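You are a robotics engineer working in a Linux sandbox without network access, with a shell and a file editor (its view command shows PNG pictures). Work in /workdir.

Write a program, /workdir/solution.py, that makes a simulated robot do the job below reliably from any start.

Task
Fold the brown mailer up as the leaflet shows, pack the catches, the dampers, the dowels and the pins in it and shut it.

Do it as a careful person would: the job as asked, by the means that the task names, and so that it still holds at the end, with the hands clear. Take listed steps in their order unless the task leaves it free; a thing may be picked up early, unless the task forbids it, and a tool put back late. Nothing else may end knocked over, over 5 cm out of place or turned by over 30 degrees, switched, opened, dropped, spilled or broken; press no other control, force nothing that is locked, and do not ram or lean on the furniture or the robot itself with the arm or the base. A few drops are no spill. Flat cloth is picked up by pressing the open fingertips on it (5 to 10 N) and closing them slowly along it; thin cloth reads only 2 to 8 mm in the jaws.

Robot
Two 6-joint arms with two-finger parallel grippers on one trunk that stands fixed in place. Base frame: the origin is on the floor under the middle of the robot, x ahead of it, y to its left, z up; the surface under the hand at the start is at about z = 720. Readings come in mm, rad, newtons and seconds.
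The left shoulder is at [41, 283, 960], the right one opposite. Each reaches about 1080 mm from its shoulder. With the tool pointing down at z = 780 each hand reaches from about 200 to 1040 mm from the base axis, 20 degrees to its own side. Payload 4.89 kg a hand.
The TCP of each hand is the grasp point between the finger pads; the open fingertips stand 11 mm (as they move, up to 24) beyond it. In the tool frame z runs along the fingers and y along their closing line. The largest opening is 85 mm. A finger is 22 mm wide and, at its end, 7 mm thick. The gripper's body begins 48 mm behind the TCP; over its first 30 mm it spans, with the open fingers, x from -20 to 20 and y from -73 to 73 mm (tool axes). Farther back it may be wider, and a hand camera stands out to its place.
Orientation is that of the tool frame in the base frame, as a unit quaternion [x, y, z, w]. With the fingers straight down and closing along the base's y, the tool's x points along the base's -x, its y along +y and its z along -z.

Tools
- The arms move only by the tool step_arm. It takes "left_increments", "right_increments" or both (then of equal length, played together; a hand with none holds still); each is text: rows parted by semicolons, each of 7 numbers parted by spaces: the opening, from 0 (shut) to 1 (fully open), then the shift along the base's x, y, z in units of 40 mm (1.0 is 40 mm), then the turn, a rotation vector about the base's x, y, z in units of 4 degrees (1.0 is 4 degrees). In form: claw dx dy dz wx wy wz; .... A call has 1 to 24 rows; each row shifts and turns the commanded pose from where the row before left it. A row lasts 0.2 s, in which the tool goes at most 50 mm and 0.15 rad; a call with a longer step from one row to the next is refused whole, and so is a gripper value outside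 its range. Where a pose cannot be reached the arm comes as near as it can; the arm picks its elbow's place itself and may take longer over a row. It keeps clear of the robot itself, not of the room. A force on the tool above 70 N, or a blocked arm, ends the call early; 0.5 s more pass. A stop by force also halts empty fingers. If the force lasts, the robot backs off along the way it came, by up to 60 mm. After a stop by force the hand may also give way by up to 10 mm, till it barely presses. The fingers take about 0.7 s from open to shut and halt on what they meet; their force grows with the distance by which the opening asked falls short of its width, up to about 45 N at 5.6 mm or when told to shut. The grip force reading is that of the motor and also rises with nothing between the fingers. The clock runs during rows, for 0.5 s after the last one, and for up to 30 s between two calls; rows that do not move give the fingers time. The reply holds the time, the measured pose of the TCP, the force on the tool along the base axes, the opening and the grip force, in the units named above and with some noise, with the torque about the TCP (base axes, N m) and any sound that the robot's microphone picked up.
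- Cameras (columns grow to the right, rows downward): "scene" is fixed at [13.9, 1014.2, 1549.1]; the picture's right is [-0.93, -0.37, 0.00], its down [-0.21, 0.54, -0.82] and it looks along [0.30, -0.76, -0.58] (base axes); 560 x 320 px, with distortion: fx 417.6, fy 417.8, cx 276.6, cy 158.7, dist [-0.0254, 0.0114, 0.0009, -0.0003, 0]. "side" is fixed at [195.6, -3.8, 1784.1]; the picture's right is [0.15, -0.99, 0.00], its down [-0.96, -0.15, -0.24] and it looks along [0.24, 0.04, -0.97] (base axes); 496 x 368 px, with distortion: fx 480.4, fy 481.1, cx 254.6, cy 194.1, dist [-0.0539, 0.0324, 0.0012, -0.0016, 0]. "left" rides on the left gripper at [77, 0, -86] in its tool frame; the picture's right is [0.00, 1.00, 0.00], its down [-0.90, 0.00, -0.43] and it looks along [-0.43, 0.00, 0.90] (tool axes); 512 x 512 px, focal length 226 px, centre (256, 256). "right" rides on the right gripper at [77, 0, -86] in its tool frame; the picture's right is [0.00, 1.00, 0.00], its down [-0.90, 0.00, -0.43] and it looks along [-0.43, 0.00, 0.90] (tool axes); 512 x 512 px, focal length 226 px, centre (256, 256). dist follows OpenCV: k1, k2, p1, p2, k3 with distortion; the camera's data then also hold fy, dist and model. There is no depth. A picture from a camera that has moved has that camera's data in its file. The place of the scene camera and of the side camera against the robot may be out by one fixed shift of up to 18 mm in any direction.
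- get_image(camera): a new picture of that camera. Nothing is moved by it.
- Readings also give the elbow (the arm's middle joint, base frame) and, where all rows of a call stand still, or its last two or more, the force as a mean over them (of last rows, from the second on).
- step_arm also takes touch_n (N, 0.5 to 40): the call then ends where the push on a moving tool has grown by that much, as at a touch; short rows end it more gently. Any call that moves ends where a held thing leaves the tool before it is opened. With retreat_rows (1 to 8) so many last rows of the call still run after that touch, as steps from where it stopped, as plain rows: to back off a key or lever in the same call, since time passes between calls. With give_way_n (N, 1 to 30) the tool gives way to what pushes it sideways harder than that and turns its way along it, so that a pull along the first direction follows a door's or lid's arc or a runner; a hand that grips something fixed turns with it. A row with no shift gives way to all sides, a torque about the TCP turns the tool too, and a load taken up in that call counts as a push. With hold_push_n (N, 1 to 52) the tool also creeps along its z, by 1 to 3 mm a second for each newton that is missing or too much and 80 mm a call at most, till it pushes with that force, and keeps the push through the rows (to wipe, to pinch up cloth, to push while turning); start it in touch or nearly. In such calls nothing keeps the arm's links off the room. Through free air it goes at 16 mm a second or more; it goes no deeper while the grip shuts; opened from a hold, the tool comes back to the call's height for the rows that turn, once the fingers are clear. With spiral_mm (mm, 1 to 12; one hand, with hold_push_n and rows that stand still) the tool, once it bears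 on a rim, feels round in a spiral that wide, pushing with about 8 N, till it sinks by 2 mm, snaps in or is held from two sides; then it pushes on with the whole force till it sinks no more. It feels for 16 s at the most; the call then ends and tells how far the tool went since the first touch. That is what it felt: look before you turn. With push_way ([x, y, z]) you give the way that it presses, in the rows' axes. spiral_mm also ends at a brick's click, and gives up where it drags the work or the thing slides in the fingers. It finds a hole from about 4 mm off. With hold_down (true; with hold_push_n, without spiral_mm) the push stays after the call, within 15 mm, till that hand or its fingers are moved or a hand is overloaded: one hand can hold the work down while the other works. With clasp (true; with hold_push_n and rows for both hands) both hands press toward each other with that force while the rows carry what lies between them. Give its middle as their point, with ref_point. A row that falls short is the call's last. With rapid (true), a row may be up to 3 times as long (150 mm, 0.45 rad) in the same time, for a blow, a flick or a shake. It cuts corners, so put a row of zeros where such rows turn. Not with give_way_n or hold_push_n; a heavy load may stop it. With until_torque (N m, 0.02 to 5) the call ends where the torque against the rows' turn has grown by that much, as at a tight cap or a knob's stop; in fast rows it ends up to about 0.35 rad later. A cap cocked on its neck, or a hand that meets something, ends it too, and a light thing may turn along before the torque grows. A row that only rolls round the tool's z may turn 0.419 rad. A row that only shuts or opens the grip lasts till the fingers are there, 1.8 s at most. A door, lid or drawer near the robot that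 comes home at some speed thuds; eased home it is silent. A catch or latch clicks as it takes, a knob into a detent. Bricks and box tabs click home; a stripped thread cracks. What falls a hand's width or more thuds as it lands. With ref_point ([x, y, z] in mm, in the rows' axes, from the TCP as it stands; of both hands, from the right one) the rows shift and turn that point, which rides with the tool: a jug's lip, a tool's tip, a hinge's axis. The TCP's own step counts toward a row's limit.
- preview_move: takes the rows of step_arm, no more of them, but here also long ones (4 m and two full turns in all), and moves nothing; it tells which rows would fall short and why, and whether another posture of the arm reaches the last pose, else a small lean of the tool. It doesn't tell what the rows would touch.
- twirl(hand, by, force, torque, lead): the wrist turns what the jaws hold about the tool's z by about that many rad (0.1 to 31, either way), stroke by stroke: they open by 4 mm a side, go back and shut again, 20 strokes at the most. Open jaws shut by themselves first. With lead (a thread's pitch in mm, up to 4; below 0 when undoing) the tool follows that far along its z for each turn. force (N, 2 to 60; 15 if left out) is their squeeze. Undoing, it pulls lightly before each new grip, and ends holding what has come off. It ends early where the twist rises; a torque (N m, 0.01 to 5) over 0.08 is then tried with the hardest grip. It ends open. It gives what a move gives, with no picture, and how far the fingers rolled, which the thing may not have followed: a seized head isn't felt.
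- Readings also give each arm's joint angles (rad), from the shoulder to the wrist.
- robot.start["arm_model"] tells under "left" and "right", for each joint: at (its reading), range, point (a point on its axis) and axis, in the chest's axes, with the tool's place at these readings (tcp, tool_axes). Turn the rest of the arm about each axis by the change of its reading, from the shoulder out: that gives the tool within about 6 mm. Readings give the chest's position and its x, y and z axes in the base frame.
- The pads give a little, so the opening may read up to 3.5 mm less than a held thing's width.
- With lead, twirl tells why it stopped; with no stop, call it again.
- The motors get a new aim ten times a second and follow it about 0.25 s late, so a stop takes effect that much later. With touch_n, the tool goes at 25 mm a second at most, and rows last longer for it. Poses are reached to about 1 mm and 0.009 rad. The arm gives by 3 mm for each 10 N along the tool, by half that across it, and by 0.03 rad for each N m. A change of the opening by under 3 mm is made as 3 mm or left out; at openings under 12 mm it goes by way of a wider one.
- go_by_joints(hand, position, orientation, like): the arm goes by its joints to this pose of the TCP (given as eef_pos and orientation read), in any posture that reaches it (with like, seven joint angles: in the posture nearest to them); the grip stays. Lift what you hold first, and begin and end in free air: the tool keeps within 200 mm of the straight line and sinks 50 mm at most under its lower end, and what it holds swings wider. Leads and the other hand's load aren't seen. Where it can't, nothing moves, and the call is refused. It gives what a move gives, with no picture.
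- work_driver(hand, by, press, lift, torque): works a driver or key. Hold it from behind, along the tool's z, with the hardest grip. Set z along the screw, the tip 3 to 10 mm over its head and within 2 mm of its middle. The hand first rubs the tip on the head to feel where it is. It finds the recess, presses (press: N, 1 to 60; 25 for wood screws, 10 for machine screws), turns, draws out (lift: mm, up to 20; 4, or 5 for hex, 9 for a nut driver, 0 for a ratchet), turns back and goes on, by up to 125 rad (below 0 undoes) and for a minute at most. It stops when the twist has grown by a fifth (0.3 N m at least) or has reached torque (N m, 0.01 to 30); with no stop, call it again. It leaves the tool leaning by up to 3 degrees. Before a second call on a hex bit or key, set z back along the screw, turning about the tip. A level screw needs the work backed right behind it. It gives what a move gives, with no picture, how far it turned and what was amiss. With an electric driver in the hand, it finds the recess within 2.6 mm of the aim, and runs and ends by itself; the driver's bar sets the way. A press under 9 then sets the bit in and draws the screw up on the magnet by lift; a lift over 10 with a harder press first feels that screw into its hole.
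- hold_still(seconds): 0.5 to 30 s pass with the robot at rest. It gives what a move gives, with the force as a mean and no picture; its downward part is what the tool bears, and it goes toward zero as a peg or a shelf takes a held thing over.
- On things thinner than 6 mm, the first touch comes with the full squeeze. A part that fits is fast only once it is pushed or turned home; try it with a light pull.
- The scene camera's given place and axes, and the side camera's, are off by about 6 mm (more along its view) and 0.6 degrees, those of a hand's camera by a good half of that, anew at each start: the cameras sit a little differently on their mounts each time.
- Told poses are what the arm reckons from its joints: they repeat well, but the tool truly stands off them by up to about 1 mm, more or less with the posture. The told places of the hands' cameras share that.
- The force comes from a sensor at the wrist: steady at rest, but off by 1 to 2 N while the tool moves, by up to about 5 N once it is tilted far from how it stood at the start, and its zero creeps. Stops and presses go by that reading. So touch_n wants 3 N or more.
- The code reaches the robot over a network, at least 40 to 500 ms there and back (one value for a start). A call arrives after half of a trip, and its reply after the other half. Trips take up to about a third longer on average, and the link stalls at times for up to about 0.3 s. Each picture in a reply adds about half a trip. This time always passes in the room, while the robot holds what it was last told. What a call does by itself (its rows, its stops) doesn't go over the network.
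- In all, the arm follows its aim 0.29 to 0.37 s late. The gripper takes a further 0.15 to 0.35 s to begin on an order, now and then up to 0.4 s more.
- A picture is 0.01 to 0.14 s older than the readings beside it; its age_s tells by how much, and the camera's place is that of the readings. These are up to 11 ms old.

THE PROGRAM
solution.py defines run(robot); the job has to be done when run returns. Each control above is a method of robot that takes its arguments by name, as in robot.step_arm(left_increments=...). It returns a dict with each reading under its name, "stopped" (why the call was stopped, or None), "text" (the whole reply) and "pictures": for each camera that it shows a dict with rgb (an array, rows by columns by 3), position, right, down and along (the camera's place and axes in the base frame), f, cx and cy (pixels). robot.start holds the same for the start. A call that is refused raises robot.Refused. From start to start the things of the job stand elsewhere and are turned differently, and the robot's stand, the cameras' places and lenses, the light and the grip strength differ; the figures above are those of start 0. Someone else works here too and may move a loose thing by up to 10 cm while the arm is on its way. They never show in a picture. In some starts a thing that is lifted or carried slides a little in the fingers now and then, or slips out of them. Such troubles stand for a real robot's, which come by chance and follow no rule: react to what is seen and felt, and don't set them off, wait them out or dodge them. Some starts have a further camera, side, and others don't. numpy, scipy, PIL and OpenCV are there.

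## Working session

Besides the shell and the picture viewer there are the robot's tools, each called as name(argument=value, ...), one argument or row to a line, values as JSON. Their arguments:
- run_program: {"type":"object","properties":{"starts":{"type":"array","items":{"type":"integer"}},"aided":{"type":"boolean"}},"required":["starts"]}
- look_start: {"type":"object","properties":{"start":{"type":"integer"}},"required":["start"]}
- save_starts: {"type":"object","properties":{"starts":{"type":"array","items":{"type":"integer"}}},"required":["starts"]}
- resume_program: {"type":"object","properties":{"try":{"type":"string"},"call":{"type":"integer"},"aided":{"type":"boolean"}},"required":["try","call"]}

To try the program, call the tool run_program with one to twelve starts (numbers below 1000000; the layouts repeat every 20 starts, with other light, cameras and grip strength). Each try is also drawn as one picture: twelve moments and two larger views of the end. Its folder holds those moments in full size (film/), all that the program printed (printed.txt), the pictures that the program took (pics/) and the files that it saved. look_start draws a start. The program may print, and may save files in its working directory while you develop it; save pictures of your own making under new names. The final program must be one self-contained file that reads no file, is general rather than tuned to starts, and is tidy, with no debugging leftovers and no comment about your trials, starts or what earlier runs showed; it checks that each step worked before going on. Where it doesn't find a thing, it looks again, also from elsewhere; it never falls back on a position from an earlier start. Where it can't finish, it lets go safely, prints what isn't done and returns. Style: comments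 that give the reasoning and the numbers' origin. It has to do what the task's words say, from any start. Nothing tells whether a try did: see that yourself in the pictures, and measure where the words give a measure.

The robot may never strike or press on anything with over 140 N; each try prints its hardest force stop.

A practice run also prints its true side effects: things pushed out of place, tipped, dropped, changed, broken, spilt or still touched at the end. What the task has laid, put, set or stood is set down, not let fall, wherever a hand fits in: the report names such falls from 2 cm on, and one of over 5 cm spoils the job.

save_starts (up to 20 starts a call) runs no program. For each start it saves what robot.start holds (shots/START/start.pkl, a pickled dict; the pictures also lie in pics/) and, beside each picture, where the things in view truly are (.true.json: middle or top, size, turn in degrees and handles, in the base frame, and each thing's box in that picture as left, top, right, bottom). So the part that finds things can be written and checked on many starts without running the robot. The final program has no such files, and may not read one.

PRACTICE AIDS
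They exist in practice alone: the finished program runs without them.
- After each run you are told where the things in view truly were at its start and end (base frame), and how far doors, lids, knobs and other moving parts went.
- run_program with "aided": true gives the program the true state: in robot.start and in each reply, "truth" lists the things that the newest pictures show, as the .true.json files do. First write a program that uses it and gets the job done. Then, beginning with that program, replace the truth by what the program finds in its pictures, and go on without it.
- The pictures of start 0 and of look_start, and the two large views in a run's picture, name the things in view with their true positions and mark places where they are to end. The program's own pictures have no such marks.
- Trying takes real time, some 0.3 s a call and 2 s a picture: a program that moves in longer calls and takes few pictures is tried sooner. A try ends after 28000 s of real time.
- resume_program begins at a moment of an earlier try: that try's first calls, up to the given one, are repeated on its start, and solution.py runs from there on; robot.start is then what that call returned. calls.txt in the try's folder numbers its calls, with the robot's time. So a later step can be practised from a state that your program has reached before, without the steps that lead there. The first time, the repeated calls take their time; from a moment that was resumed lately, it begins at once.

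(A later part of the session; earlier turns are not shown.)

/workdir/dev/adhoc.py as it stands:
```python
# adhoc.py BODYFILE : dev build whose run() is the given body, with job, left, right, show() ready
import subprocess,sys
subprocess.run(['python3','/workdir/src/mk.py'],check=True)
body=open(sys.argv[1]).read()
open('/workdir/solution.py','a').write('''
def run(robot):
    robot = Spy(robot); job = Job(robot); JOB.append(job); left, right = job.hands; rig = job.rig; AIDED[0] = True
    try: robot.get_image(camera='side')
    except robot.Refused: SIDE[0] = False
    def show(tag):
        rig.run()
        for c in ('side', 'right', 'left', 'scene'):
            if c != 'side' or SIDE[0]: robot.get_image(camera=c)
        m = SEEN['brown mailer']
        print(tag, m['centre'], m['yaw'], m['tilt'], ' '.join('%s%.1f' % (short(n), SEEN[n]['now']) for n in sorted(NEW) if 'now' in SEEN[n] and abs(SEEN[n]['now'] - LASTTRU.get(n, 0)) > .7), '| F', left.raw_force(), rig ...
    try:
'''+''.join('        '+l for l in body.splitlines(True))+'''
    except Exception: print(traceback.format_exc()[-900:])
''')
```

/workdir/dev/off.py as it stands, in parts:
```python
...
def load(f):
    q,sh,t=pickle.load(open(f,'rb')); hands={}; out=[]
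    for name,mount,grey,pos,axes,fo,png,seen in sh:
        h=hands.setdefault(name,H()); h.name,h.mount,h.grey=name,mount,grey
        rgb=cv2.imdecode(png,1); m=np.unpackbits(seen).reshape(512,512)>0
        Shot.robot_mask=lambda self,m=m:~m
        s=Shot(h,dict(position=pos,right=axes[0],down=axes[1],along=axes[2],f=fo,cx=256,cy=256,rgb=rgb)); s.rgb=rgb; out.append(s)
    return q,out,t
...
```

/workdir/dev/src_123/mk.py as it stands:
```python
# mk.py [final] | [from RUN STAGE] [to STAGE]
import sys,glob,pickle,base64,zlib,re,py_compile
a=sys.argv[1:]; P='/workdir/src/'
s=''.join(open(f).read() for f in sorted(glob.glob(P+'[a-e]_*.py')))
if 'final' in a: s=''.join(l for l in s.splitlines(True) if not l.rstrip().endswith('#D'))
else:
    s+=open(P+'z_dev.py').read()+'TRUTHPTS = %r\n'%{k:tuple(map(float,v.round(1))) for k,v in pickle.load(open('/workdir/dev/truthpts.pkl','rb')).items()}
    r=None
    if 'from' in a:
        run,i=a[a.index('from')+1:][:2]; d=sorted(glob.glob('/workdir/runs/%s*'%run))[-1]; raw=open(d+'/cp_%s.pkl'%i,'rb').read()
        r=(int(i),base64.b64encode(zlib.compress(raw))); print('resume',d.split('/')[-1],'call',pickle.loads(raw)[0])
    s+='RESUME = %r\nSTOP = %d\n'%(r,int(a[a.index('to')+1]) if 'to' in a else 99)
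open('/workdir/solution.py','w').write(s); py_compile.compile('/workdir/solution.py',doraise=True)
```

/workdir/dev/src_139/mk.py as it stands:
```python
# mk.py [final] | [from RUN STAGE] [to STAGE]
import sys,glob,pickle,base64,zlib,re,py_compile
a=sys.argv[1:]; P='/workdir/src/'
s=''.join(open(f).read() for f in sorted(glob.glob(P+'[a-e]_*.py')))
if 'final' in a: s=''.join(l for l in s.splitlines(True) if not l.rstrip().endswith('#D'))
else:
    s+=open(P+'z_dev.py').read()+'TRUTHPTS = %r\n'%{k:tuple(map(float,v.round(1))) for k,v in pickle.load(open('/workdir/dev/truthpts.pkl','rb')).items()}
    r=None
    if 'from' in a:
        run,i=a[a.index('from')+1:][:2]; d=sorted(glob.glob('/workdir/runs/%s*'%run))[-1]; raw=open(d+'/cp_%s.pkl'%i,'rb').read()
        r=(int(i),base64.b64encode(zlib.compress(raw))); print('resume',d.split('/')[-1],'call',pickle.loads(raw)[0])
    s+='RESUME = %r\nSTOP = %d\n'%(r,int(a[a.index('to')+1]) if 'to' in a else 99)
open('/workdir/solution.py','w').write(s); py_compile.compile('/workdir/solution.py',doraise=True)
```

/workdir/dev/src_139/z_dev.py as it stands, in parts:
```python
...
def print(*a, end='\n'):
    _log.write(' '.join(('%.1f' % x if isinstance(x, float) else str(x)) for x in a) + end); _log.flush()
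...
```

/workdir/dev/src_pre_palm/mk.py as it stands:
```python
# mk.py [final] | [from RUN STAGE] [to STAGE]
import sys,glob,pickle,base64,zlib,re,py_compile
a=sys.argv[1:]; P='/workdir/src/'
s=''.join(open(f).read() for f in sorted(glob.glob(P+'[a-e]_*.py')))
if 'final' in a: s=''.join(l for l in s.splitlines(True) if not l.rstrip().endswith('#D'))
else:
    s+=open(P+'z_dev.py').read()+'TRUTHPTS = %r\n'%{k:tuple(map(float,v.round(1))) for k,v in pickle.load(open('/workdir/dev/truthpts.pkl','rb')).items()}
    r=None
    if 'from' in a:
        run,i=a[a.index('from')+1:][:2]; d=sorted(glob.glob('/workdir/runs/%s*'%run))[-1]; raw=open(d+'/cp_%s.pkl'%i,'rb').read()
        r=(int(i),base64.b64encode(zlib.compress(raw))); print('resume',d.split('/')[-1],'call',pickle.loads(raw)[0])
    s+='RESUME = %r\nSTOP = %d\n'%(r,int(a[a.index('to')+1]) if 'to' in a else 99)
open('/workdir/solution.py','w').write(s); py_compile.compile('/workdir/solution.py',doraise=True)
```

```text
truly, at the end (base frame, mm): brown mailer middle [484.0, 1.0, 721.0], turned -89.0 degrees; catches middle [466.0, 35.0, 732.0], turned -89.0 degrees; brown mailer inside top [488.0, 1.0, 723.0], turned -89.0 degrees; dampers middle [508.0, 34.0, 732.0], turned 92.0 degrees; dowels middle [465.0, -41.0, 732.0], turned 91.0 degrees; pins middle [509.0, -42.0, 732.0], turned -88.0 degrees; brown mailer right wall top middle [486.0, -94.0, 777.0], turned to 89.5 degrees (shut 90.0, open 0.0); brown mailer left wall top middle [482.0, 96.0, 776.0], turned to 90.9 degrees (shut 90.0, open 0.0); brown mailer right back ear middle [516.0, -94.0, 747.0], turned to 89.5 degrees (shut 90.0, open 0.0); brown mailer left back ear middle [511.0, 97.0, 747.0], turned to 89.5 degrees (shut 90.0, open 0.0); brown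 mailer right outer wall middle [486.0, -98.0, 749.0], turned to 89.5 degrees (shut 90.0, open 0.0); brown mailer left outer wall middle [482.0, 99.0, 749.0], turned to 89.5 degrees (shut 90.0, open 0.0); brown mailer right lid wing middle [486.0, -85.0, 755.0], turned to 92.6 degrees (shut 90.0, open 0.0); brown mailer right inner wall middle [486.0, -91.0, 750.0], turned to 89.8 degrees (shut 90.0, open 0.0); brown mailer left lid wing middle [482.0, 86.0, 755.0], turned to 94.2 degrees (shut 90.0, open 0.0); brown mailer left inner wall middle [482.0, 92.0, 749.0], turned to 88.4 degrees (shut 90.0, open 0.0)
truly, parts that move: brown mailer right lid wing turns from 90 (shut) to 0 (open) degrees: 0 at the start, 0 to 172 on the way, 92.6 at the end; brown mailer right back ear turns from 90 (shut) to 0 (open) degrees: 0 at the start, -0.1 to 162.6 on the way, 89.5 at the end; brown mailer right inner wall turns from 90 (shut) to 0 (open) degrees: 0 at the start, 0 to 109.6 on the way, 89.8 at the end; brown mailer right wall top turns from 90 (shut) to 0 (open) degrees: 0 at the start, 0 to 98.2 on the way, 89.5 at the end; brown mailer right outer wall turns from 90 (shut) to 0 (open) degrees: -0 at the start, -0.3 to 90.5 on the way, 89.5 at the end; brown mailer left lid wing turns from 90 (shut) to 0 (open) degrees: 0 at the start, 0 to 167.7 on the way, 94.2 at the end; brown mailer left inner wall turns from 90 (shut) to 0 (open) degrees: 0 at the start, 0 to 108.5 on the way, 88.4 at the end; brown mailer lid turns from 90 (shut) to 0 (open) degrees: -0 at the start, -1.6 to 90.4 on the way, 90.4 at the end
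The mailer is folded, packed and shut.

start 196: the program ran to its end; ended at 847 s after 338 calls; force stops 0; side effects: none; picture: runs/139_start196/film.png
truly, at the start (base frame, mm): brown mailer middle [559.0, 10.0, 721.0], turned -37.0 degrees; catches middle [546.0, 341.0, 729.0], turned -102.0 degrees; brown mailer inside top [561.0, 14.0, 723.0], turned -37.0 degrees; dampers middle [450.0, 293.0, 729.0], turned 59.0 degrees; dowels middle [597.0, -386.0, 729.0], turned 50.0 degrees; pins middle [458.0, -285.0, 729.0], turned 98.0 degrees; brown mailer right front ear middle [605.0, -125.0, 721.0], turned to -0.0 degrees (shut 90.0, open 0.0); brown mailer front wall middle [510.0, -54.0, 721.0], turned to 0.0 degrees (shut 90.0, open 0.0); brown mailer right outer wall middle [659.0, -65.0, 721.0], turned to -0.0 degrees (shut 90.0, open 0.0); brown mailer right wall top middle [684.0, -84.0, 721.0], turned to 0.0 degrees (shut 90.0, open 0.0); brown mailer right inner wall middle [708.0, -102.0, 721.0], turned to 0.0 degrees (shut 90.0, open 0.0); brown mailer tuck flap middle [702.0, 200.0, 721.0], turned to -0.0 degrees (shut 90.0, open 0.0); brown mailer right back ear middle [701.0, 3.0, 721.0], turned to 0.0 degrees (shut 90.0, open 0.0); brown mailer left lid wing middle [571.0, 204.0, 721.0], turned to 0.0 degrees (shut 90.0, open 0.0); brown mailer lid middle [656.0, 139.0, 721.0], turned to -0.0 degrees (shut 90.0, open 0.0); brown mailer left front ear middle [416.0, 18.0, 721.0], turned to -0.0 degrees (shut 90.0, open 0.0)
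truly, at the end (base frame, mm): brown mailer middle [505.0, 82.0, 721.0], turned -89.0 degrees; catches middle [493.0, 116.0, 732.0], turned -91.0 degrees; brown mailer inside top [509.0, 82.0, 723.0], turned -89.0 degrees; dampers middle [531.0, 114.0, 732.0], turned 89.0 degrees; dowels middle [487.0, 42.0, 732.0], turned 91.0 degrees; pins middle [527.0, 40.0, 732.0], turned 91.0 degrees; brown mailer right wall top middle [506.0, -14.0, 777.0], turned to 87.2 degrees (shut 90.0, open 0.0); brown mailer left wall top middle [503.0, 177.0, 777.0], turned to 90.1 degrees (shut 90.0, open 0.0); brown mailer right back ear middle [536.0, -13.0, 747.0], turned to 89.5 degrees (shut 90.0, open 0.0); brown mailer left back ear middle [533.0, 177.0, 747.0], turned to 89.5 degrees (shut 90.0, open 0.0); brown mailer right outer wall middle [506.0, -17.0, 749.0], turned to 89.5 degrees (shut 90.0, open 0.0); brown mailer right lid wing middle [505.0, -4.0, 756.0], turned to 93.5 degrees (shut 90.0, open 0.0); brown mailer left outer wall middle [503.0, 180.0, 749.0], turned to 89.5 degrees (shut 90.0, open 0.0); brown mailer right inner wall middle [506.0, -10.0, 750.0], turned to 92.0 degrees (shut 90.0, open 0.0); brown mailer left lid wing middle [503.0, 167.0, 756.0], turned to 93.8 degrees (shut 90.0, open 0.0); brown mailer left inner wall middle [503.0, 173.0, 749.0], turned to 89.1 degrees (shut 90.0, open 0.0)
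truly, parts that move: brown mailer right front ear turns from 90 (shut) to 0 (open) degrees: -0 at the start, -0.5 to 165.5 on the way, 89.5 at the end; brown mailer front wall turns from 90 (shut) to 0 (open) degrees: 0 at the start, -0.6 to 94 on the way, 89.2 at the end; brown mailer right outer wall turns from 90 (shut) to 0 (open) degrees: -0 at the start, -0.5 to 90.5 on the way, 89.5 at the end; brown mailer right wall top turns from 90 (shut) to 0 (open) degrees: 0 at the start, 0 to 98.8 on the way, 87.2 at the end; brown mailer right inner wall turns from 90 (shut) to 0 (open) degrees: 0 at the start, 0 to 110.2 on the way, 92 at the end; brown mailer tuck flap turns from 90 (shut) to 0 (open) degrees: -0 at the start, -1.7 to 114.6 on the way, 89.8 at the end; brown mailer right back ear turns from 90 (shut) to 0 (open) degrees: 0 at the start, -0.2 to 161.4 on the way, 89.5 at the end; brown mailer left lid wing turns from 90 (shut) to 0 (open) degrees: 0 at the start, 0 to 168.4 on the way, 93.8 at the end
packing the pins: lost the pins
packing the pins: lost the pins
The mailer is folded, packed and shut.

start 197: the program ran to its end; ended at 834 s after 277 calls; force stops 0; side effects: none; picture: runs/139_start197/film.png
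truly, at the start (base frame, mm): brown mailer middle [491.0, -11.0, 721.0], turned -71.0 degrees; catches middle [522.0, 333.0, 729.0], turned -180.0 degrees; brown mailer inside top [495.0, -10.0, 723.0], turned -71.0 degrees; dampers middle [439.0, 423.0, 729.0], turned -17.0 degrees; dowels middle [385.0, -286.0, 729.0], turned 106.0 degrees; pins middle [616.0, -252.0, 729.0], turned 153.0 degrees; brown mailer right back ear middle [606.0, -96.0, 721.0], turned to 0.0 degrees (shut 90.0, open 0.0); brown mailer right inner wall middle [553.0, -188.0, 721.0], turned to 0.0 degrees (shut 90.0, open 0.0); brown mailer right wall top middle [543.0, -159.0, 721.0], turned to 0.0 degrees (shut 90.0, open 0.0); brown mailer right outer wall middle [533.0, -130.0, 721.0], turned to -0.0 degrees (shut 90.0, open 0.0); brown mailer right lid wing middle [680.0, -58.0, 721.0], turned to 0.0 degrees (shut 90.0, open 0.0); brown mailer left lid wing middle [609.0, 144.0, 721.0], turned to 0.0 degrees (shut 90.0, open 0.0); mailer leaflet middle [862.0, 30.0, 853.0], turned -90.0 degrees; brown mailer tuck flap middle [716.0, 68.0, 721.0], turned to -0.0 degrees (shut 90.0, open 0.0); brown mailer right front ear middle [455.0, -149.0, 721.0], turned to -0.0 degrees (shut 90.0, open 0.0); brown mailer back wall middle [568.0, 16.0, 721.0], turned to -0.0 degrees (shut 90.0, open 0.0)
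truly, at the end (base frame, mm): brown mailer middle [483.0, 0.0, 721.0], turned -89.0 degrees; catches middle [465.0, 36.0, 732.0], turned -90.0 degrees; brown mailer inside top [487.0, 0.0, 723.0], turned -89.0 degrees; dampers middle [506.0, 34.0, 732.0], turned -89.0 degrees; dowels middle [467.0, -41.0, 732.0], turned 91.0 degrees; pins middle [508.0, -41.0, 732.0], turned 92.0 degrees; brown mailer right wall top middle [485.0, -95.0, 777.0], turned to 87.1 degrees (shut 90.0, open 0.0); brown mailer left wall top middle [482.0, 96.0, 776.0], turned to 91.4 degrees (shut 90.0, open 0.0); brown mailer right back ear middle [515.0, -94.0, 747.0], turned to 89.5 degrees (shut 90.0, open 0.0); brown mailer left back ear middle [511.0, 96.0, 747.0], turned to 89.5 degrees (shut 90.0, open 0.0); brown mailer right outer wall middle [485.0, -98.0, 749.0], turned to 89.5 degrees (shut 90.0, open 0.0); brown mailer left outer wall middle [481.0, 99.0, 749.0], turned to 89.5 degrees (shut 90.0, open 0.0); brown mailer right lid wing middle [485.0, -86.0, 755.0], turned to 92.9 degrees (shut 90.0, open 0.0); brown mailer right inner wall middle [485.0, -91.0, 750.0], turned to 92.2 degrees (shut 90.0, open 0.0); brown mailer left lid wing middle [482.0, 86.0, 755.0], turned to 92.9 degrees (shut 90.0, open 0.0); brown mailer left inner wall middle [482.0, 92.0, 749.0], turned to 87.9 degrees (shut 90.0, open 0.0)
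truly, parts that move: brown mailer right back ear turns from 90 (shut) to 0 (open) degrees: 0 at the start, -0.1 to 160.4 on the way, 89.5 at the end; brown mailer right inner wall turns from 90 (shut) to 0 (open) degrees: 0 at the start, 0 to 107.8 on the way, 92.2 at the end; brown mailer right wall top turns from 90 (shut) to 0 (open) degrees: 0 at the start, 0 to 98.9 on the way, 87.1 at the end; brown mailer right outer wall turns from 90 (shut) to 0 (open) degrees: -0 at the start, -0.3 to 90.5 on the way, 89.5 at the end; brown mailer right lid wing turns from 90 (shut) to 0 (open) degrees: 0 at the start, 0 to 172 on the way, 92.9 at the end; brown mailer left lid wing turns from 90 (shut) to 0 (open) degrees: 0 at the start, 0 to 168.7 on the way, 92.9 at the end; brown mailer tuck flap turns from 90 (shut) to 0 (open) degrees: -0 at the start, -0.9 to 111.5 on the way, 89.4 at the end; brown mailer right front ear turns from 90 (shut) to 0 (open) degrees: -0 at the start, -0.3 to 165.3 on the way, 89.5 at the end
The mailer is folded, packed and shut.

start 198: the program ran to its end; ended at 846 s after 315 calls; force stops 0; side effects: none; picture: runs/139_start198/film.png
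truly, at the start (base frame, mm): brown mailer middle [569.0, -86.0, 721.0], turned -62.0 degrees; catches middle [635.0, 340.0, 729.0], turned -1.0 degrees; brown mailer inside top [573.0, -84.0, 723.0], turned -62.0 degrees; dampers middle [503.0, 265.0, 729.0], turned -18.0 degrees; dowels middle [680.0, -351.0, 729.0], turned -172.0 degrees; pins middle [519.0, -343.0, 729.0], turned 161.0 degrees; brown mailer left lid wing middle [664.0, 84.0, 721.0], turned to 0.0 degrees (shut 90.0, open 0.0); brown mailer right inner wall middle [656.0, -252.0, 721.0], turned to 0.0 degrees (shut 90.0, open 0.0); brown mailer right wall top middle [642.0, -225.0, 721.0], turned to 0.0 degrees (shut 90.0, open 0.0); brown mailer left back ear middle [585.0, 56.0, 721.0], turned to 0.0 degrees (shut 90.0, open 0.0); brown mailer right outer wall middle [628.0, -198.0, 721.0], turned to -0.0 degrees (shut 90.0, open 0.0); brown mailer right front ear middle [553.0, -228.0, 721.0], turned to -0.0 degrees (shut 90.0, open 0.0); brown mailer right back ear middle [695.0, -154.0, 721.0], turned to 0.0 degrees (shut 90.0, open 0.0); brown mailer left inner wall middle [483.0, 80.0, 721.0], turned to 0.0 degrees (shut 90.0, open 0.0); brown mailer left wall top middle [497.0, 53.0, 721.0], turned to 0.0 degrees (shut 90.0, open 0.0); brown mailer left outer wall middle [511.0, 25.0, 721.0], turned to -0.0 degrees (shut 90.0, open 0.0)
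truly, at the end (base frame, mm): brown mailer middle [553.0, -3.0, 721.0], turned -90.0 degrees; catches middle [534.0, 33.0, 732.0], turned -89.0 degrees; brown mailer inside top [557.0, -3.0, 723.0], turned -90.0 degrees; dampers middle [577.0, 30.0, 732.0], turned -89.0 degrees; dowels middle [537.0, -43.0, 732.0], turned -90.0 degrees; pins middle [577.0, -45.0, 732.0], turned 90.0 degrees; brown mailer right wall top middle [553.0, -98.0, 777.0], turned to 87.5 degrees (shut 90.0, open 0.0); brown mailer left wall top middle [553.0, 92.0, 777.0], turned to 89.2 degrees (shut 90.0, open 0.0); brown mailer right back ear middle [583.0, -98.0, 747.0], turned to 89.5 degrees (shut 90.0, open 0.0); brown mailer left back ear middle [583.0, 92.0, 747.0], turned to 89.5 degrees (shut 90.0, open 0.0); brown mailer right outer wall middle [553.0, -101.0, 749.0], turned to 89.5 degrees (shut 90.0, open 0.0); brown mailer left outer wall middle [553.0, 96.0, 749.0], turned to 89.5 degrees (shut 90.0, open 0.0); brown mailer right lid wing middle [554.0, -88.0, 754.0], turned to 94.0 degrees (shut 90.0, open 0.0); brown mailer right inner wall middle [553.0, -94.0, 750.0], turned to 91.8 degrees (shut 90.0, open 0.0); brown mailer left lid wing middle [553.0, 83.0, 754.0], turned to 92.5 degrees (shut 90.0, open 0.0); brown mailer left inner wall middle [553.0, 88.0, 750.0], turned to 90.1 degrees (shut 90.0, open 0.0)
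truly, parts that move: brown mailer left lid wing turns from 90 (shut) to 0 (open) degrees: 0 at the start, 0 to 167.9 on the way, 92.5 at the end; brown mailer right inner wall turns from 90 (shut) to 0 (open) degrees: 0 at the start, 0 to 106.9 on the way, 91.8 at the end; brown mailer right wall top turns from 90 (shut) to 0 (open) degrees: 0 at the start, 0 to 98.9 on the way, 87.5 at the end; brown mailer left back ear turns from 90 (shut) to 0 (open) degrees: 0 at the start, 0 to 164.5 on the way, 89.5 at the end; brown mailer right outer wall turns from 90 (shut) to 0 (open) degrees: -0 at the start, -0.4 to 90.5 on the way, 89.5 at the end; brown mailer right front ear turns from 90 (shut) to 0 (open) degrees: -0 at the start, -0.4 to 165.3 on the way, 89.5 at the end; brown mailer right back ear turns from 90 (shut) to 0 (open) degrees: 0 at the start, -0.1 to 161.1 on the way, 89.5 at the end; brown mailer left inner wall turns from 90 (shut) to 0 (open) degrees: 0 at the start, 0 to 108.5 on the way, 90.1 at the end
packing the catches: lost the catches
packing the dowels: lost the dowels
The mailer is folded, packed and shut.

start 199: the program ran to its end; ended at 706 s after 261 calls; force stops 2, the hardest at 77 N; side effects: none; picture: runs/139_start199/film.png
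truly, at the start (base frame, mm): brown mailer middle [472.0, -94.0, 721.0], turned 20.0 degrees; catches middle [391.0, 368.0, 729.0], turned -116.0 degrees; brown mailer inside top [471.0, -90.0, 723.0], turned 20.0 degrees; dampers middle [525.0, 344.0, 729.0], turned -27.0 degrees; dowels middle [534.0, -358.0, 729.0], turned 105.0 degrees; pins middle [357.0, -382.0, 729.0], turned 144.0 degrees; brown mailer front wall middle [500.0, -170.0, 721.0], turned to 0.0 degrees (shut 90.0, open 0.0); brown mailer left front ear middle [388.0, -210.0, 721.0], turned to -0.0 degrees (shut 90.0, open 0.0); brown mailer right front ear middle [611.0, -128.0, 721.0], turned to -0.0 degrees (shut 90.0, open 0.0); brown mailer right lid wing middle [517.0, 95.0, 721.0], turned to 0.0 degrees (shut 90.0, open 0.0); brown mailer left outer wall middle [354.0, -137.0, 721.0], turned to -0.0 degrees (shut 90.0, open 0.0); brown mailer left wall top middle [325.0, -148.0, 721.0], turned to 0.0 degrees (shut 90.0, open 0.0); brown mailer tuck flap middle [390.0, 129.0, 721.0], turned to -0.0 degrees (shut 90.0, open 0.0); brown mailer left inner wall middle [296.0, -158.0, 721.0], turned to 0.0 degrees (shut 90.0, open 0.0); brown mailer right back ear middle [556.0, 22.0, 721.0], turned to 0.0 degrees (shut 90.0, open 0.0); brown mailer right outer wall middle [590.0, -50.0, 721.0], turned to -0.0 degrees (shut 90.0, open 0.0)
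truly, at the end (base frame, mm): brown mailer middle [475.0, -2.0, 721.0], turned -90.0 degrees; catches middle [457.0, 32.0, 732.0], turned -90.0 degrees; brown mailer inside top [479.0, -2.0, 723.0], turned -90.0 degrees; dampers middle [499.0, 31.0, 732.0], turned -90.0 degrees; dowels middle [459.0, -168.0, 729.0], turned 90.0 degrees; pins middle [467.0, -456.0, 729.0], turned 90.0 degrees; brown mailer right lid wing middle [530.0, -109.0, 830.0], turned to 0.2 degrees (shut 90.0, open 0.0); brown mailer tuck flap middle [530.0, -2.0, 905.0], turned to -1.2 degrees (shut 90.0, open 0.0); brown mailer right wall top middle [475.0, -97.0, 777.0], turned to 85.5 degrees (shut 90.0, open 0.0); brown mailer lid middle [530.0, -2.0, 829.0], turned to 0.4 degrees (shut 90.0, open 0.0); brown mailer right outer wall middle [475.0, -100.0, 749.0], turned to 89.5 degrees (shut 90.0, open 0.0); brown mailer right inner wall middle [475.0, -93.0, 750.0], turned to 93.7 degrees (shut 90.0, open 0.0); brown mailer right front ear middle [445.0, -97.0, 748.0], turned to 89.5 degrees (shut 90.0, open 0.0); brown mailer right back ear middle [506.0, -97.0, 748.0], turned to 89.5 degrees (shut 90.0, open 0.0); brown mailer front wall middle [421.0, -2.0, 749.0], turned to 90.1 degrees (shut 90.0, open 0.0); brown mailer back wall middle [529.0, -2.0, 749.0], turned to 89.5 degrees (shut 90.0, open 0.0)
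truly, parts that move: brown mailer front wall turns from 90 (shut) to 0 (open) degrees: 0 at the start, -0.7 to 94.1 on the way, 90.1 at the end; brown mailer left front ear turns from 90 (shut) to 0 (open) degrees: -0 at the start, -0.2 to 166.4 on the way, 89.5 at the end; brown mailer right front ear turns from 90 (shut) to 0 (open) degrees: -0 at the start, -0.3 to 163.7 on the way, 89.5 at the end; brown mailer right lid wing turns from 90 (shut) to 0 (open) degrees: 0 at the start, 0 to 0.3 on the way, 0.2 at the end; brown mailer left outer wall turns from 90 (shut) to 0 (open) degrees: -0 at the start, -0.2 to 90.5 on the way, 89.5 at the end; brown mailer left wall top turns from 90 (shut) to 0 (open) degrees: 0 at the start, 0 to 99 on the way, 92.6 at the end; brown mailer tuck flap turns from 90 (shut) to 0 (open) degrees: -0 at the start, -1.3 to -0 on the way, -1.2 at the end; brown mailer left inner wall turns from 90 (shut) to 0 (open) degrees: 0 at the start, 0 to 106.5 on the way, 86.7 at the end
packing the dowels: lost the dowels
packing the dowels: a pose was out of reach
packing the dowels: stopped in row 7 (right hand): the force on the tool passed its limit at 77 N (the readings are from after the stop) (hand on the other arm); the commanded pose is now the measured one
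packing the dowels: stopped in row 8 (right hand): the force on the tool passed its limit at 75 N (the readings are from after the stop) (hand on the other arm); the commanded pose is now the measured one
packing the dowels: stopped in row 3 (right hand): the arm was blocked (forearm on the other arm); the commanded pose is now the measured one
letting go: stopped in row 4 (right hand): the arm was blocked (forearm on the other arm); the commanded pose is now the measured one
Not done: packing the dowels, packing the pins, folding the wings and the flap, shutting the lid
```

```bash
cd /workdir; tail -32 runs/139_start199/calls.txt | tr '\n' ';'; echo; ls runs/139_start199/pics | tail -12 | tr '\n' ' '; sed -n '/def spot/,$p' src/c_lay.py | head -150
```

```text
230 639.5 s step_arm;231 642.0 s step_arm;232 646.8 s step_arm;233 647.0 s get_image;234 651.5 s step_arm;235 651.6 s get_image;236 654.1 s step_arm;237 654.2 s get_image;238 656.8 s step_arm;239 659.4 s step_arm;240 661.8 s step_arm;241 666.1 s step_arm;242 667.5 s step_arm;243 669.7 s step_arm;244 671.9 s step_arm;245 674.5 s step_arm;246 677.5 s step_arm;247 680.1 s step_arm;248 680.3 s get_image;249 680.6 s get_image;250 686.6 s step_arm;251 688.5 s step_arm;252 688.6 s get_image;253 690.5 s step_arm;254 692.7 s step_arm;255 694.6 s step_arm;256 696.9 s step_arm;257 699.0 s step_arm;258 701.2 s step_arm;259 702.4 s step_arm;260 704.6 s step_arm;261 706.0 s step_arm;
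279_left.json 279_left.png 281_right.json 281_right.png 283_left.json 283_left.png 295_left.json 295_left.png 296_right.json 296_right.png 299_left.json 299_left.png     def spot(self, carton):
        """Look at a carton, and from farther off if it has gone, till it is seen lying where it was thought to be."""
        def seen(shots, places, base=0):
            # The labels of cartons that are packed already must not be taken for this one's.
            outside = places[(np.abs(self.box.into(flat(places))[:, :2]) > (110, 70)).any(1) | (not self.stands)]
            return not base and carton.find(shots, outside) or carton.find_by_colour(shots, places, self.state, base)

        places = self.table.places(5)
        places = places[self.table.gap(flat(places) + BASE.origin) > 0]
        for _ in range(5):
            before, base, hand = carton.frame.origin, self.base_at(carton), self.hover(carton)
            if not seen(self.rig.shoot(hand), places[np.linalg.norm(places - before[:2], axis=1) < 160], base):
                x = max(self.table.front + 150, 450)
                need(any(seen(self.overlook(x, y, turn), places) for y, turn in ((300, 90), (330, 0), (180, 0))),
                     'cannot find the ' + carton.name)
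            elif math.dist(before, carton.frame.origin) < 20 and base == self.base_at(carton):
                trace_carton(self, carton)  #D
                return hand
            trace_carton(self, carton, 'rough')  #D
        raise Snag('the %s will not lie still' % carton.name)

    def travel(self, hand, frame, place, spin, lean, w, point=END):
        """Go to a place; over everything, unless it is near."""
        hand.point = vec(*END)
        here, there = hand.aim(BASE), BASE.into(frame.out(place))
        if math.dist(here[:2], there[:2]) > 130:
            self.rise(hand)
            R = frame.R @ attitude(spin, *lean)
            top = next((z for z in range(290, 150, -20) if hand.can_reach(frame.out((*place[:2], z)), R)), 150)
            hand.to(frame, (*place[:2], top), spin, lean, w, speed=220)
        return hand.to(frame, place, spin, lean, w, point)

    def take(self, hand, carton, lean):
        """Grip a carton by its ends, and lift it over the others. Where it could meet something, the hand feels."""
        frame, z = self.grip_frame(carton), carton.grip
        above, w = (max(z + 20, WALL + 12), carton.span + 10) if carton.base else (z + 20, min(carton.span + 20, 85))
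        hand.to(frame, (0, 0, above + 32), -90, (0, -lean), w, (0, 0, reach(carton.span)))
        hand.to(frame, (0, 0, above), speed=80).settle()
        hand.to(frame, (0, 0, z), speed=15).wait().run(touch_n=8)
        if hand.at(frame)[2] < z + 2:
            # 6 mm short of the width gives the full squeeze.
            hand.wait(5, carton.span - 7).run()
            print('grip', carton.name, hand.width, hand.squeeze)  #D
            hand.loaded = self.holds(hand, carton)
            if hand.loaded:
                hand.to(frame, (0, 0, z + 28), speed=60)
                return True
            hand.wait(4, w).settle()
        hand.to(frame, (0, 0, above + 72))
        return False

    @staticmethod
    def holds(hand, carton):
        """The pads give, so the opening may read up to 3.5 mm less than the carton's length."""
        return abs(hand.width - carton.span) < 3.6

    def carry(self, hand, carton):
        """Run the path with a carton in the hand, and tell whether it is still there. A lost one is expected below."""
        try:
            hand.wait().run(carrying=True)
        except Snag:
            if self.holds(hand, carton) and 'left the tool' not in str(self.rig.last['stopped']):
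                raise
        carton.state = Frame(*hand.at(BASE)[:2], hand.angles[0] + 90).state
        hand.loaded = self.holds(hand, carton)
        if not hand.loaded:
            hand.by(BASE, (0, 0, 70)).run()
        return hand.loaded

    @staticmethod
    def set_down(hand, opening, newtons=6):
        """Run the last, slow part of a carton's way down till it touches, and let go."""
        hand.wait().run(touch_n=newtons)
        hand.loaded = False
        return hand.wait(4, min(opening, 85)).settle()

    def keep_free(self, path):
        """Outlines that the blank sweeps on its way, and those in which the hands work low or round the upright lid."""
        outlines = [frame.out(HULL) for frame in path]
        # The blank goes 74 mm toward the robot while its back wall is folded.
        outlines += [self.bench.out(HULL), self.bench.out(HULL - (0, 74, 0)), self.stand.out(HULL)]
        beside = rectangle(-340, 340, -70, 40)
        behind = [(-255, 0), (255, 0), (255, 110), (190, 175), (-190, 175), (-255, 110)]
        return outlines + [self.stand.out(flat(beside)), self.stand.out(flat(behind))]

    def in_the_way(self, carton, outlines):
        """Does it lie in one of these outlines, or where the leaning hand couldn't take it for packing?"""
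        frame = self.grip_frame(carton)
        # No carton reaches farther than 40 mm from its middle.
        return (distances([frame.origin[:2]], outlines)[0] < 50
                or not self.fits(self.hand_for(frame.origin), frame, 15))

    def park(self, carton, outlines):
        """Set a carton down on the nearest free place from which it can be packed."""
        hand = self.spot(carton)
        start = self.grip_frame(carton)
        lean = next((lean for lean in (0, 15, -15, -30) if self.fits(hand, start, lean)), 0)
        places = self.table.places(20, 75)
        for other in self.cartons:
            if other is not carton:
                places = places[np.linalg.norm(places - other.frame.origin[:2], axis=1) > 110]
        places = sorted(places[distances(places, outlines) > 65], key=lambda place: math.dist(place, start.origin[:2]))
        goals = (Frame(x, y, -90) for x, y in places if self.hand_for((x, y)) is hand)
        goal = next((goal for goal in goals if self.table.gap(np.linspace(start.origin, goal.origin, 9)[2:]).min() > 70
                     and all(self.fits(hand, goal, angle) for angle in (lean, 20))), None)
        need(goal, 'no free place for the ' + carton.name)
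        print('park', carton.name, start.origin[:2], goal.origin[:2], lean)  #D
        if self.take(hand, carton, lean) and self.carry(hand.to(goal, (0, 0, 36), -90, (0, -lean)), carton):
            hand.to(goal, (0, 0, 18), speed=40).run(carrying=True)
            self.set_down(hand.to(goal, (0, 0, 7.5), speed=10), carton.length + 16).by(BASE, (0, 0, 80))

    # ------------------------------------------------------------ sliding the blank

    def route(self, turn):
        """Frames that take the blank to the bench, drawn toward the robot wherever the leaflet is in the way."""
        start, goal = self.box, self.bench
        shift = goal.out(HUB) - start.out(HUB)
        n = math.ceil(max(abs(turn) / 3, np.linalg.norm(shift) / 10))
        gap = min(14, *(self.table.gap(frame.out(HULL)).min() - 1 for frame in (start, goal)))

        def frame(k, pull):
            yaw = start.yaw + turn * k / n
            return Frame(*(start.out(HUB) + shift * k / n - turn_z(yaw) @ HUB)[:2] - (pull, 0), yaw)

        pulls = [next(pull for pull in range(0, 400, 2) if self.table.gap(frame(k, pull).out(HULL)).min() >= gap)
                 for k in range(n + 1)]
        return [frame(k, pull) for k, pull in enumerate(pulls)]

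    @staticmethod
    def nook(hand, cage, play, z=0):
        """The arguments of Hand.to that stand one finger in the corner between an ear and a side.

        The hands take opposite corners. A finger's sloping back would ride up on the board, so its pad faces the side,
        and a lean lifts the other finger."""
        (u, v), spin, w = -hand.side * vec(*cage[:2]), cage[2], 50
        place = u * (144.5 + 11 + play), v * (55.5 + BALL + play), BALL + z
        return place, spin, (0, 8 * v), w, (0, -v * cos(spin) * (w / 2 + BALL), reach(w) - BALL)

    def stroke(self, path, cage):
        """The part of the path that the hands can do in this cage, without crossing or turning right round."""
        spin = (cage[2] + path[0].yaw) % 360 - 180
        for k, frame in enumerate(path):
            nooks = [self.nook(hand, cage, 7) for hand in self.hands]
            left, right = tips = [frame.out(nook[0]) for nook in nooks]
            reached = all(hand.can_reach(tip, frame.R @ attitude(cage[2], *nook[2]))
                          for hand, tip, nook in zip(self.hands, tips, nooks))
            if not reached or left[1] - right[1] < 100 or abs(spin + frame.yaw - path[0].yaw) > 135:
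                return path[:k]
        return path
```

View /workdir/runs/139_start199/film.png

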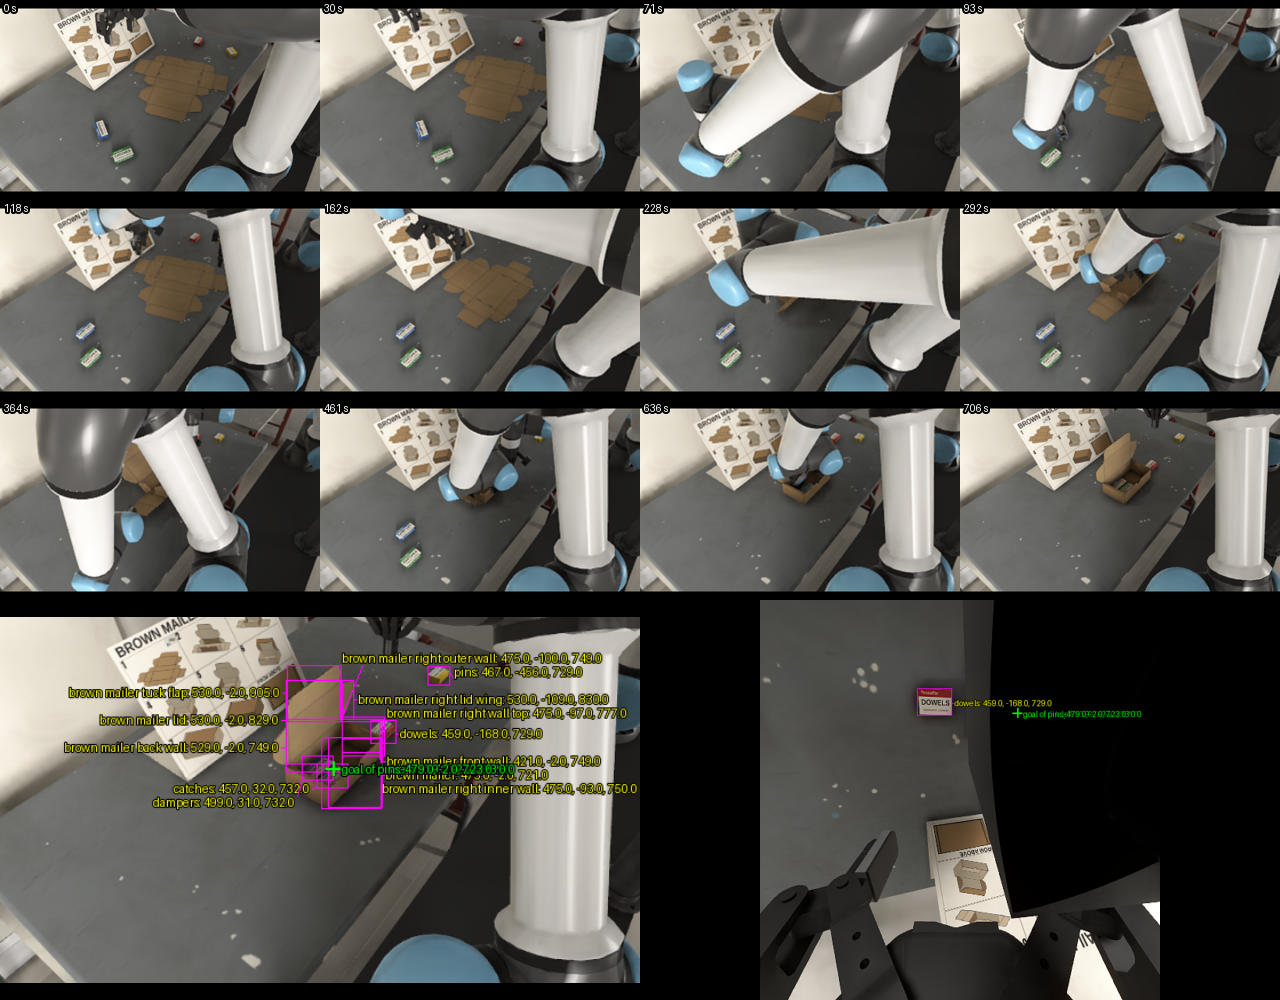

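```bash
cd /workdir && sed -n '/def review/,/def spot/p' src/c_lay.py; python3 - <<'EOF'
import json,glob
for f in sorted(glob.glob('/workdir/runs/139_start199/pics/*.json'))[-7:]:
    j=json.load(open(f)); print(f[-14:], {k:j[k] for k in j if k in('position','along')})
EOF
```

```text
    def review(self):
        """Find the flat blank and the cartons anew: any of them may have been moved."""
        shots = []
        for x, y, turn in ((190, 250, 90), (130, 220, 0), (330, 330, 90)):
            shots += self.overlook(max(self.table.front + x, 450), y, turn)
            state = search_mailer(shots, self.state, 140, 60)
            state, tally = fit(MAILER, state, PLACE, shots, [s.card for s in shots])
            missing = [c.name for c in self.cartons if not c.find(shots, self.table.places(6))]
            trace(self, 'review', tally, shots, state)  #D
            if agreement(tally) > .7:
                self.state = state
                if not missing:
                    return
        raise Snag('cannot find the ' + ', '.join(missing or ['mailer']))

    # ------------------------------------------------------------ cartons

    def hand_for(self, place): return self.left if place[1] > self.bench.origin[1] else self.right

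    @staticmethod
    def hand_balls(frame, lean, place):
        """Middles and radii that cover the open hand at a carton, leaning toward its camera."""
        R = frame.R @ attitude(-90, 0, -lean)
        return [np.array(part) for part in zip(*balls(sum(hand_rods(85), []), frame.out(place) - 16 * R[:, 2], R))]

    def clears_mailer(self, hand_balls):
        """The standing mailer counts as two blocks: the tray, and the lid with its wings and some room behind."""
        middles, radii = hand_balls
        points = self.box.into(middles)
        return not self.stands or all(
            (np.linalg.norm(points - np.clip(points, low, high), axis=1) > radii).all()
            for low, high in (((-102, -58, 0), (102, 58, 60)), ((-137, 48, 55), (137, 90, 220))))

    def fits(self, hand, frame, lean, place=(0, 0, 8)):
        """Can the open hand stand at a carton like this, clear of the leaflet, the mailer and the robot itself?"""
        middles, radii = hand_balls = self.hand_balls(frame, lean, place)
        return (hand.can_reach(frame.out(place), frame.R @ attitude(-90, 0, -lean))
                and (self.table.gap(middles) > radii).all() and self.clears_mailer(hand_balls))

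    @staticmethod
    def grip_frame(carton):
        """The carton's frame, turned so that a hand with spin -90 has its camera on the robot's side."""
        return Frame(carton.state['x'], carton.state['y'], 180 + carton.state['yaw'] % 180)

    def base_at(self, carton):
        """What a carton at its place would lie on: the table, the mailer's floor or the top of a side wall."""
        x, y, _ = np.abs(self.box.into(carton.frame.origin))
        return 0 if not self.stands or x > 104 or y > 56 else BOARD if x < 85 else WALL

    def hover(self, carton):
        """Bring a hand's camera straight above a carton, where its coloured sides don't show."""
        frame, box = self.grip_frame(carton), self.box
        # The camera stands 77 mm beside the tool's axis and 110 mm back, so a lean of 15 degrees moves it by 30.
        if self.base_at(carton):
            hand = min(self.hands, key=lambda hand: math.hypot(*hand.aim(box)[:2]))
            place = box.into(frame.origin)[0] - hand.side * 77, -30, 130
            return self.travel(hand, box, place, -90 + 90 * hand.side, (0, 0), 0).settle()
        hand = self.hand_for(frame.origin)
        views = [(y, z, lean) for z in (130, 250)
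                 for y, lean in ((77, 0), (47, -15), (17, -30), (107, 15), (30, 0), (30, 15), (0, 25), (-30, 15))]
        y, z, lean = next(((y, z, lean) for y, z, lean in views if self.fits(hand, frame, lean, (0, y, z))), views[-1])
        return self.travel(hand, frame, (0, y, z), -90, (0, -lean), 85).settle()

    def spot(self, carton):
269_right.json {'position': [473.0, -258.0, 1003.5], 'along': [0.4321, 0.4526, -0.7799]}
/279_left.json {'position': [443.9, 31.5, 961.2], 'along': [-0.0019, -0.4294, -0.9032]}
281_right.json {'position': [565.0, -378.1, 957.9], 'along': [0.4326, 0.0176, -0.9014]}
/283_left.json {'position': [476.3, 253.7, 1006.9], 'along': [0.4305, -0.4549, -0.7797]}
/295_left.json {'position': [473.2, 253.1, 1005.9], 'along': [0.4368, -0.4482, -0.7799]}
296_right.json {'position': [475.6, -258.5, 1004.7], 'along': [0.4292, 0.4525, -0.7817]}
/299_left.json {'position': [444.0, -94.0, 960.9], 'along': [0.0046, -0.4281, -0.9037]}
```

```bash
cd /workdir && cat > /tmp/body.py <<'EOF'
print('\n'.join(l[:400] for l in rig.last['text'].splitlines() if not l.startswith(('chest', 'left_ft', 'right_ft'))))
show('now')
print(SEEN['dowels'])
EOF
python3 dev/adhoc.py /tmp/body.py
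```

```text
(no output)
```

resume_program(
  try="139_start199",
  call=253,
  aided=true,
)

```text
start 199: the program ran to its end; ended at 692 s after 5 calls; force stops 0; side effects: none; picture: runs/140_start199/film.png
truly, at the start (base frame, mm): brown mailer middle [472.0, -94.0, 721.0], turned 20.0 degrees; catches middle [391.0, 368.0, 729.0], turned -116.0 degrees; brown mailer inside top [471.0, -90.0, 723.0], turned 20.0 degrees; dampers middle [525.0, 344.0, 729.0], turned -27.0 degrees; dowels middle [534.0, -358.0, 729.0], turned 105.0 degrees; pins middle [357.0, -382.0, 729.0], turned 144.0 degrees; brown mailer front wall middle [500.0, -170.0, 721.0], turned to 0.0 degrees (shut 90.0, open 0.0); brown mailer left front ear middle [388.0, -210.0, 721.0], turned to -0.0 degrees (shut 90.0, open 0.0); brown mailer right front ear middle [611.0, -128.0, 721.0], turned to -0.0 degrees (shut 90.0, open 0.0); brown mailer right lid wing middle [517.0, 95.0, 721.0], turned to 0.0 degrees (shut 90.0, open 0.0); brown mailer left outer wall middle [354.0, -137.0, 721.0], turned to -0.0 degrees (shut 90.0, open 0.0); brown mailer left wall top middle [325.0, -148.0, 721.0], turned to 0.0 degrees (shut 90.0, open 0.0); brown mailer tuck flap middle [390.0, 129.0, 721.0], turned to -0.0 degrees (shut 90.0, open 0.0); brown mailer left inner wall middle [296.0, -158.0, 721.0], turned to 0.0 degrees (shut 90.0, open 0.0); brown mailer right back ear middle [556.0, 22.0, 721.0], turned to 0.0 degrees (shut 90.0, open 0.0); brown mailer right outer wall middle [590.0, -50.0, 721.0], turned to -0.0 degrees (shut 90.0, open 0.0)
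truly, at the end (base frame, mm): brown mailer middle [475.0, -2.0, 721.0], turned -90.0 degrees; catches middle [457.0, 32.0, 732.0], turned -90.0 degrees; brown mailer inside top [479.0, -2.0, 723.0], turned -90.0 degrees; dampers middle [499.0, 31.0, 732.0], turned -90.0 degrees; dowels middle [459.0, -168.0, 729.0], turned 90.0 degrees; pins middle [467.0, -456.0, 729.0], turned 90.0 degrees; brown mailer right lid wing middle [530.0, -109.0, 830.0], turned to 0.2 degrees (shut 90.0, open 0.0); brown mailer right wall top middle [475.0, -97.0, 777.0], turned to 85.5 degrees (shut 90.0, open 0.0); brown mailer right outer wall middle [475.0, -100.0, 749.0], turned to 89.5 degrees (shut 90.0, open 0.0); brown mailer right inner wall middle [475.0, -93.0, 750.0], turned to 93.7 degrees (shut 90.0, open 0.0); brown mailer tuck flap middle [530.0, -2.0, 905.0], turned to -1.2 degrees (shut 90.0, open 0.0); brown mailer lid middle [530.0, -2.0, 829.0], turned to 0.4 degrees (shut 90.0, open 0.0); brown mailer front wall middle [421.0, -2.0, 749.0], turned to 90.1 degrees (shut 90.0, open 0.0); brown mailer back wall middle [529.0, -2.0, 749.0], turned to 89.5 degrees (shut 90.0, open 0.0); brown mailer left wall top middle [475.0, 93.0, 776.0], turned to 92.6 degrees (shut 90.0, open 0.0); brown mailer left lid wing middle [529.0, 105.0, 830.0], turned to 0.1 degrees (shut 90.0, open 0.0)
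truly, parts that move: brown mailer front wall turns from 90 (shut) to 0 (open) degrees: 0 at the start, -0.7 to 94.1 on the way, 90.1 at the end; brown mailer left front ear turns from 90 (shut) to 0 (open) degrees: -0 at the start, -0.2 to 166.4 on the way, 89.5 at the end; brown mailer right front ear turns from 90 (shut) to 0 (open) degrees: -0 at the start, -0.3 to 163.7 on the way, 89.5 at the end; brown mailer right lid wing turns from 90 (shut) to 0 (open) degrees: 0 at the start, 0 to 0.3 on the way, 0.2 at the end; brown mailer left outer wall turns from 90 (shut) to 0 (open) degrees: -0 at the start, -0.2 to 90.5 on the way, 89.5 at the end; brown mailer left wall top turns from 90 (shut) to 0 (open) degrees: 0 at the start, 0 to 99 on the way, 92.6 at the end; brown mailer tuck flap turns from 90 (shut) to 0 (open) degrees: -0 at the start, -1.3 to -0 on the way, -1.2 at the end; brown mailer left inner wall turns from 90 (shut) to 0 (open) degrees: 0 at the start, 0 to 106.5 on the way, 86.7 at the end
```

```bash
cd /workdir && cat $(ls -d runs/* | tail -1)/log.txt | cut -c1-420
```

```text
t: 690.5
left_eef_pos: [441.9, -166.3, 864.8]
left_orientation: [0.711, 0.703, 0.002, 0.015]
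left_width: 0.0
left_grasp_force: 27.9
left_joint angles: [0.801, 0.614, 0.0, 1.503, 2.149, 1.574, -0.78]
left_elbow: [224.8, 239.0, 1307.1]
right_eef_pos: [520.4, -186.1, 912.3]
right_orientation: [-0.009, 0.988, 0.149, 0.033]
right_width: 85.1
right_grasp_force: 0.1
right_joint angles: [0.065, 0.119, 0.0, 2.135, 2.339, 1.278, 0.058]
right_elbow: [110.0, -410.1, 1381.9]
right hand out of reach, approached as far as the arm can: row 3 (row 3: the arm would meet the other arm; short by 4.0 mm and 0.017 rad)
right joints allow a turn about the tool's z of: [2.793, -1.92]
now [475.0, -2.0, 721.0] -90.0 0 BW89.5 FW90.1 LWT92.6 RBE89.5 RFE89.5 RIW93.7 ROW89.5 RWT85.5 TF-1.2 | F [ -6.3  14.7 -17.3] [  6.3 -15.7  17.1] 0.0 85.1
{'name': 'dowels', 'centre': [459.0, -168.0, 729.0], 'size': [56.0, 38.0, 18.0], 'yaw': 90.0, 'tilt': 0, 'foot_top_z': [720.0, 738.0]}
```

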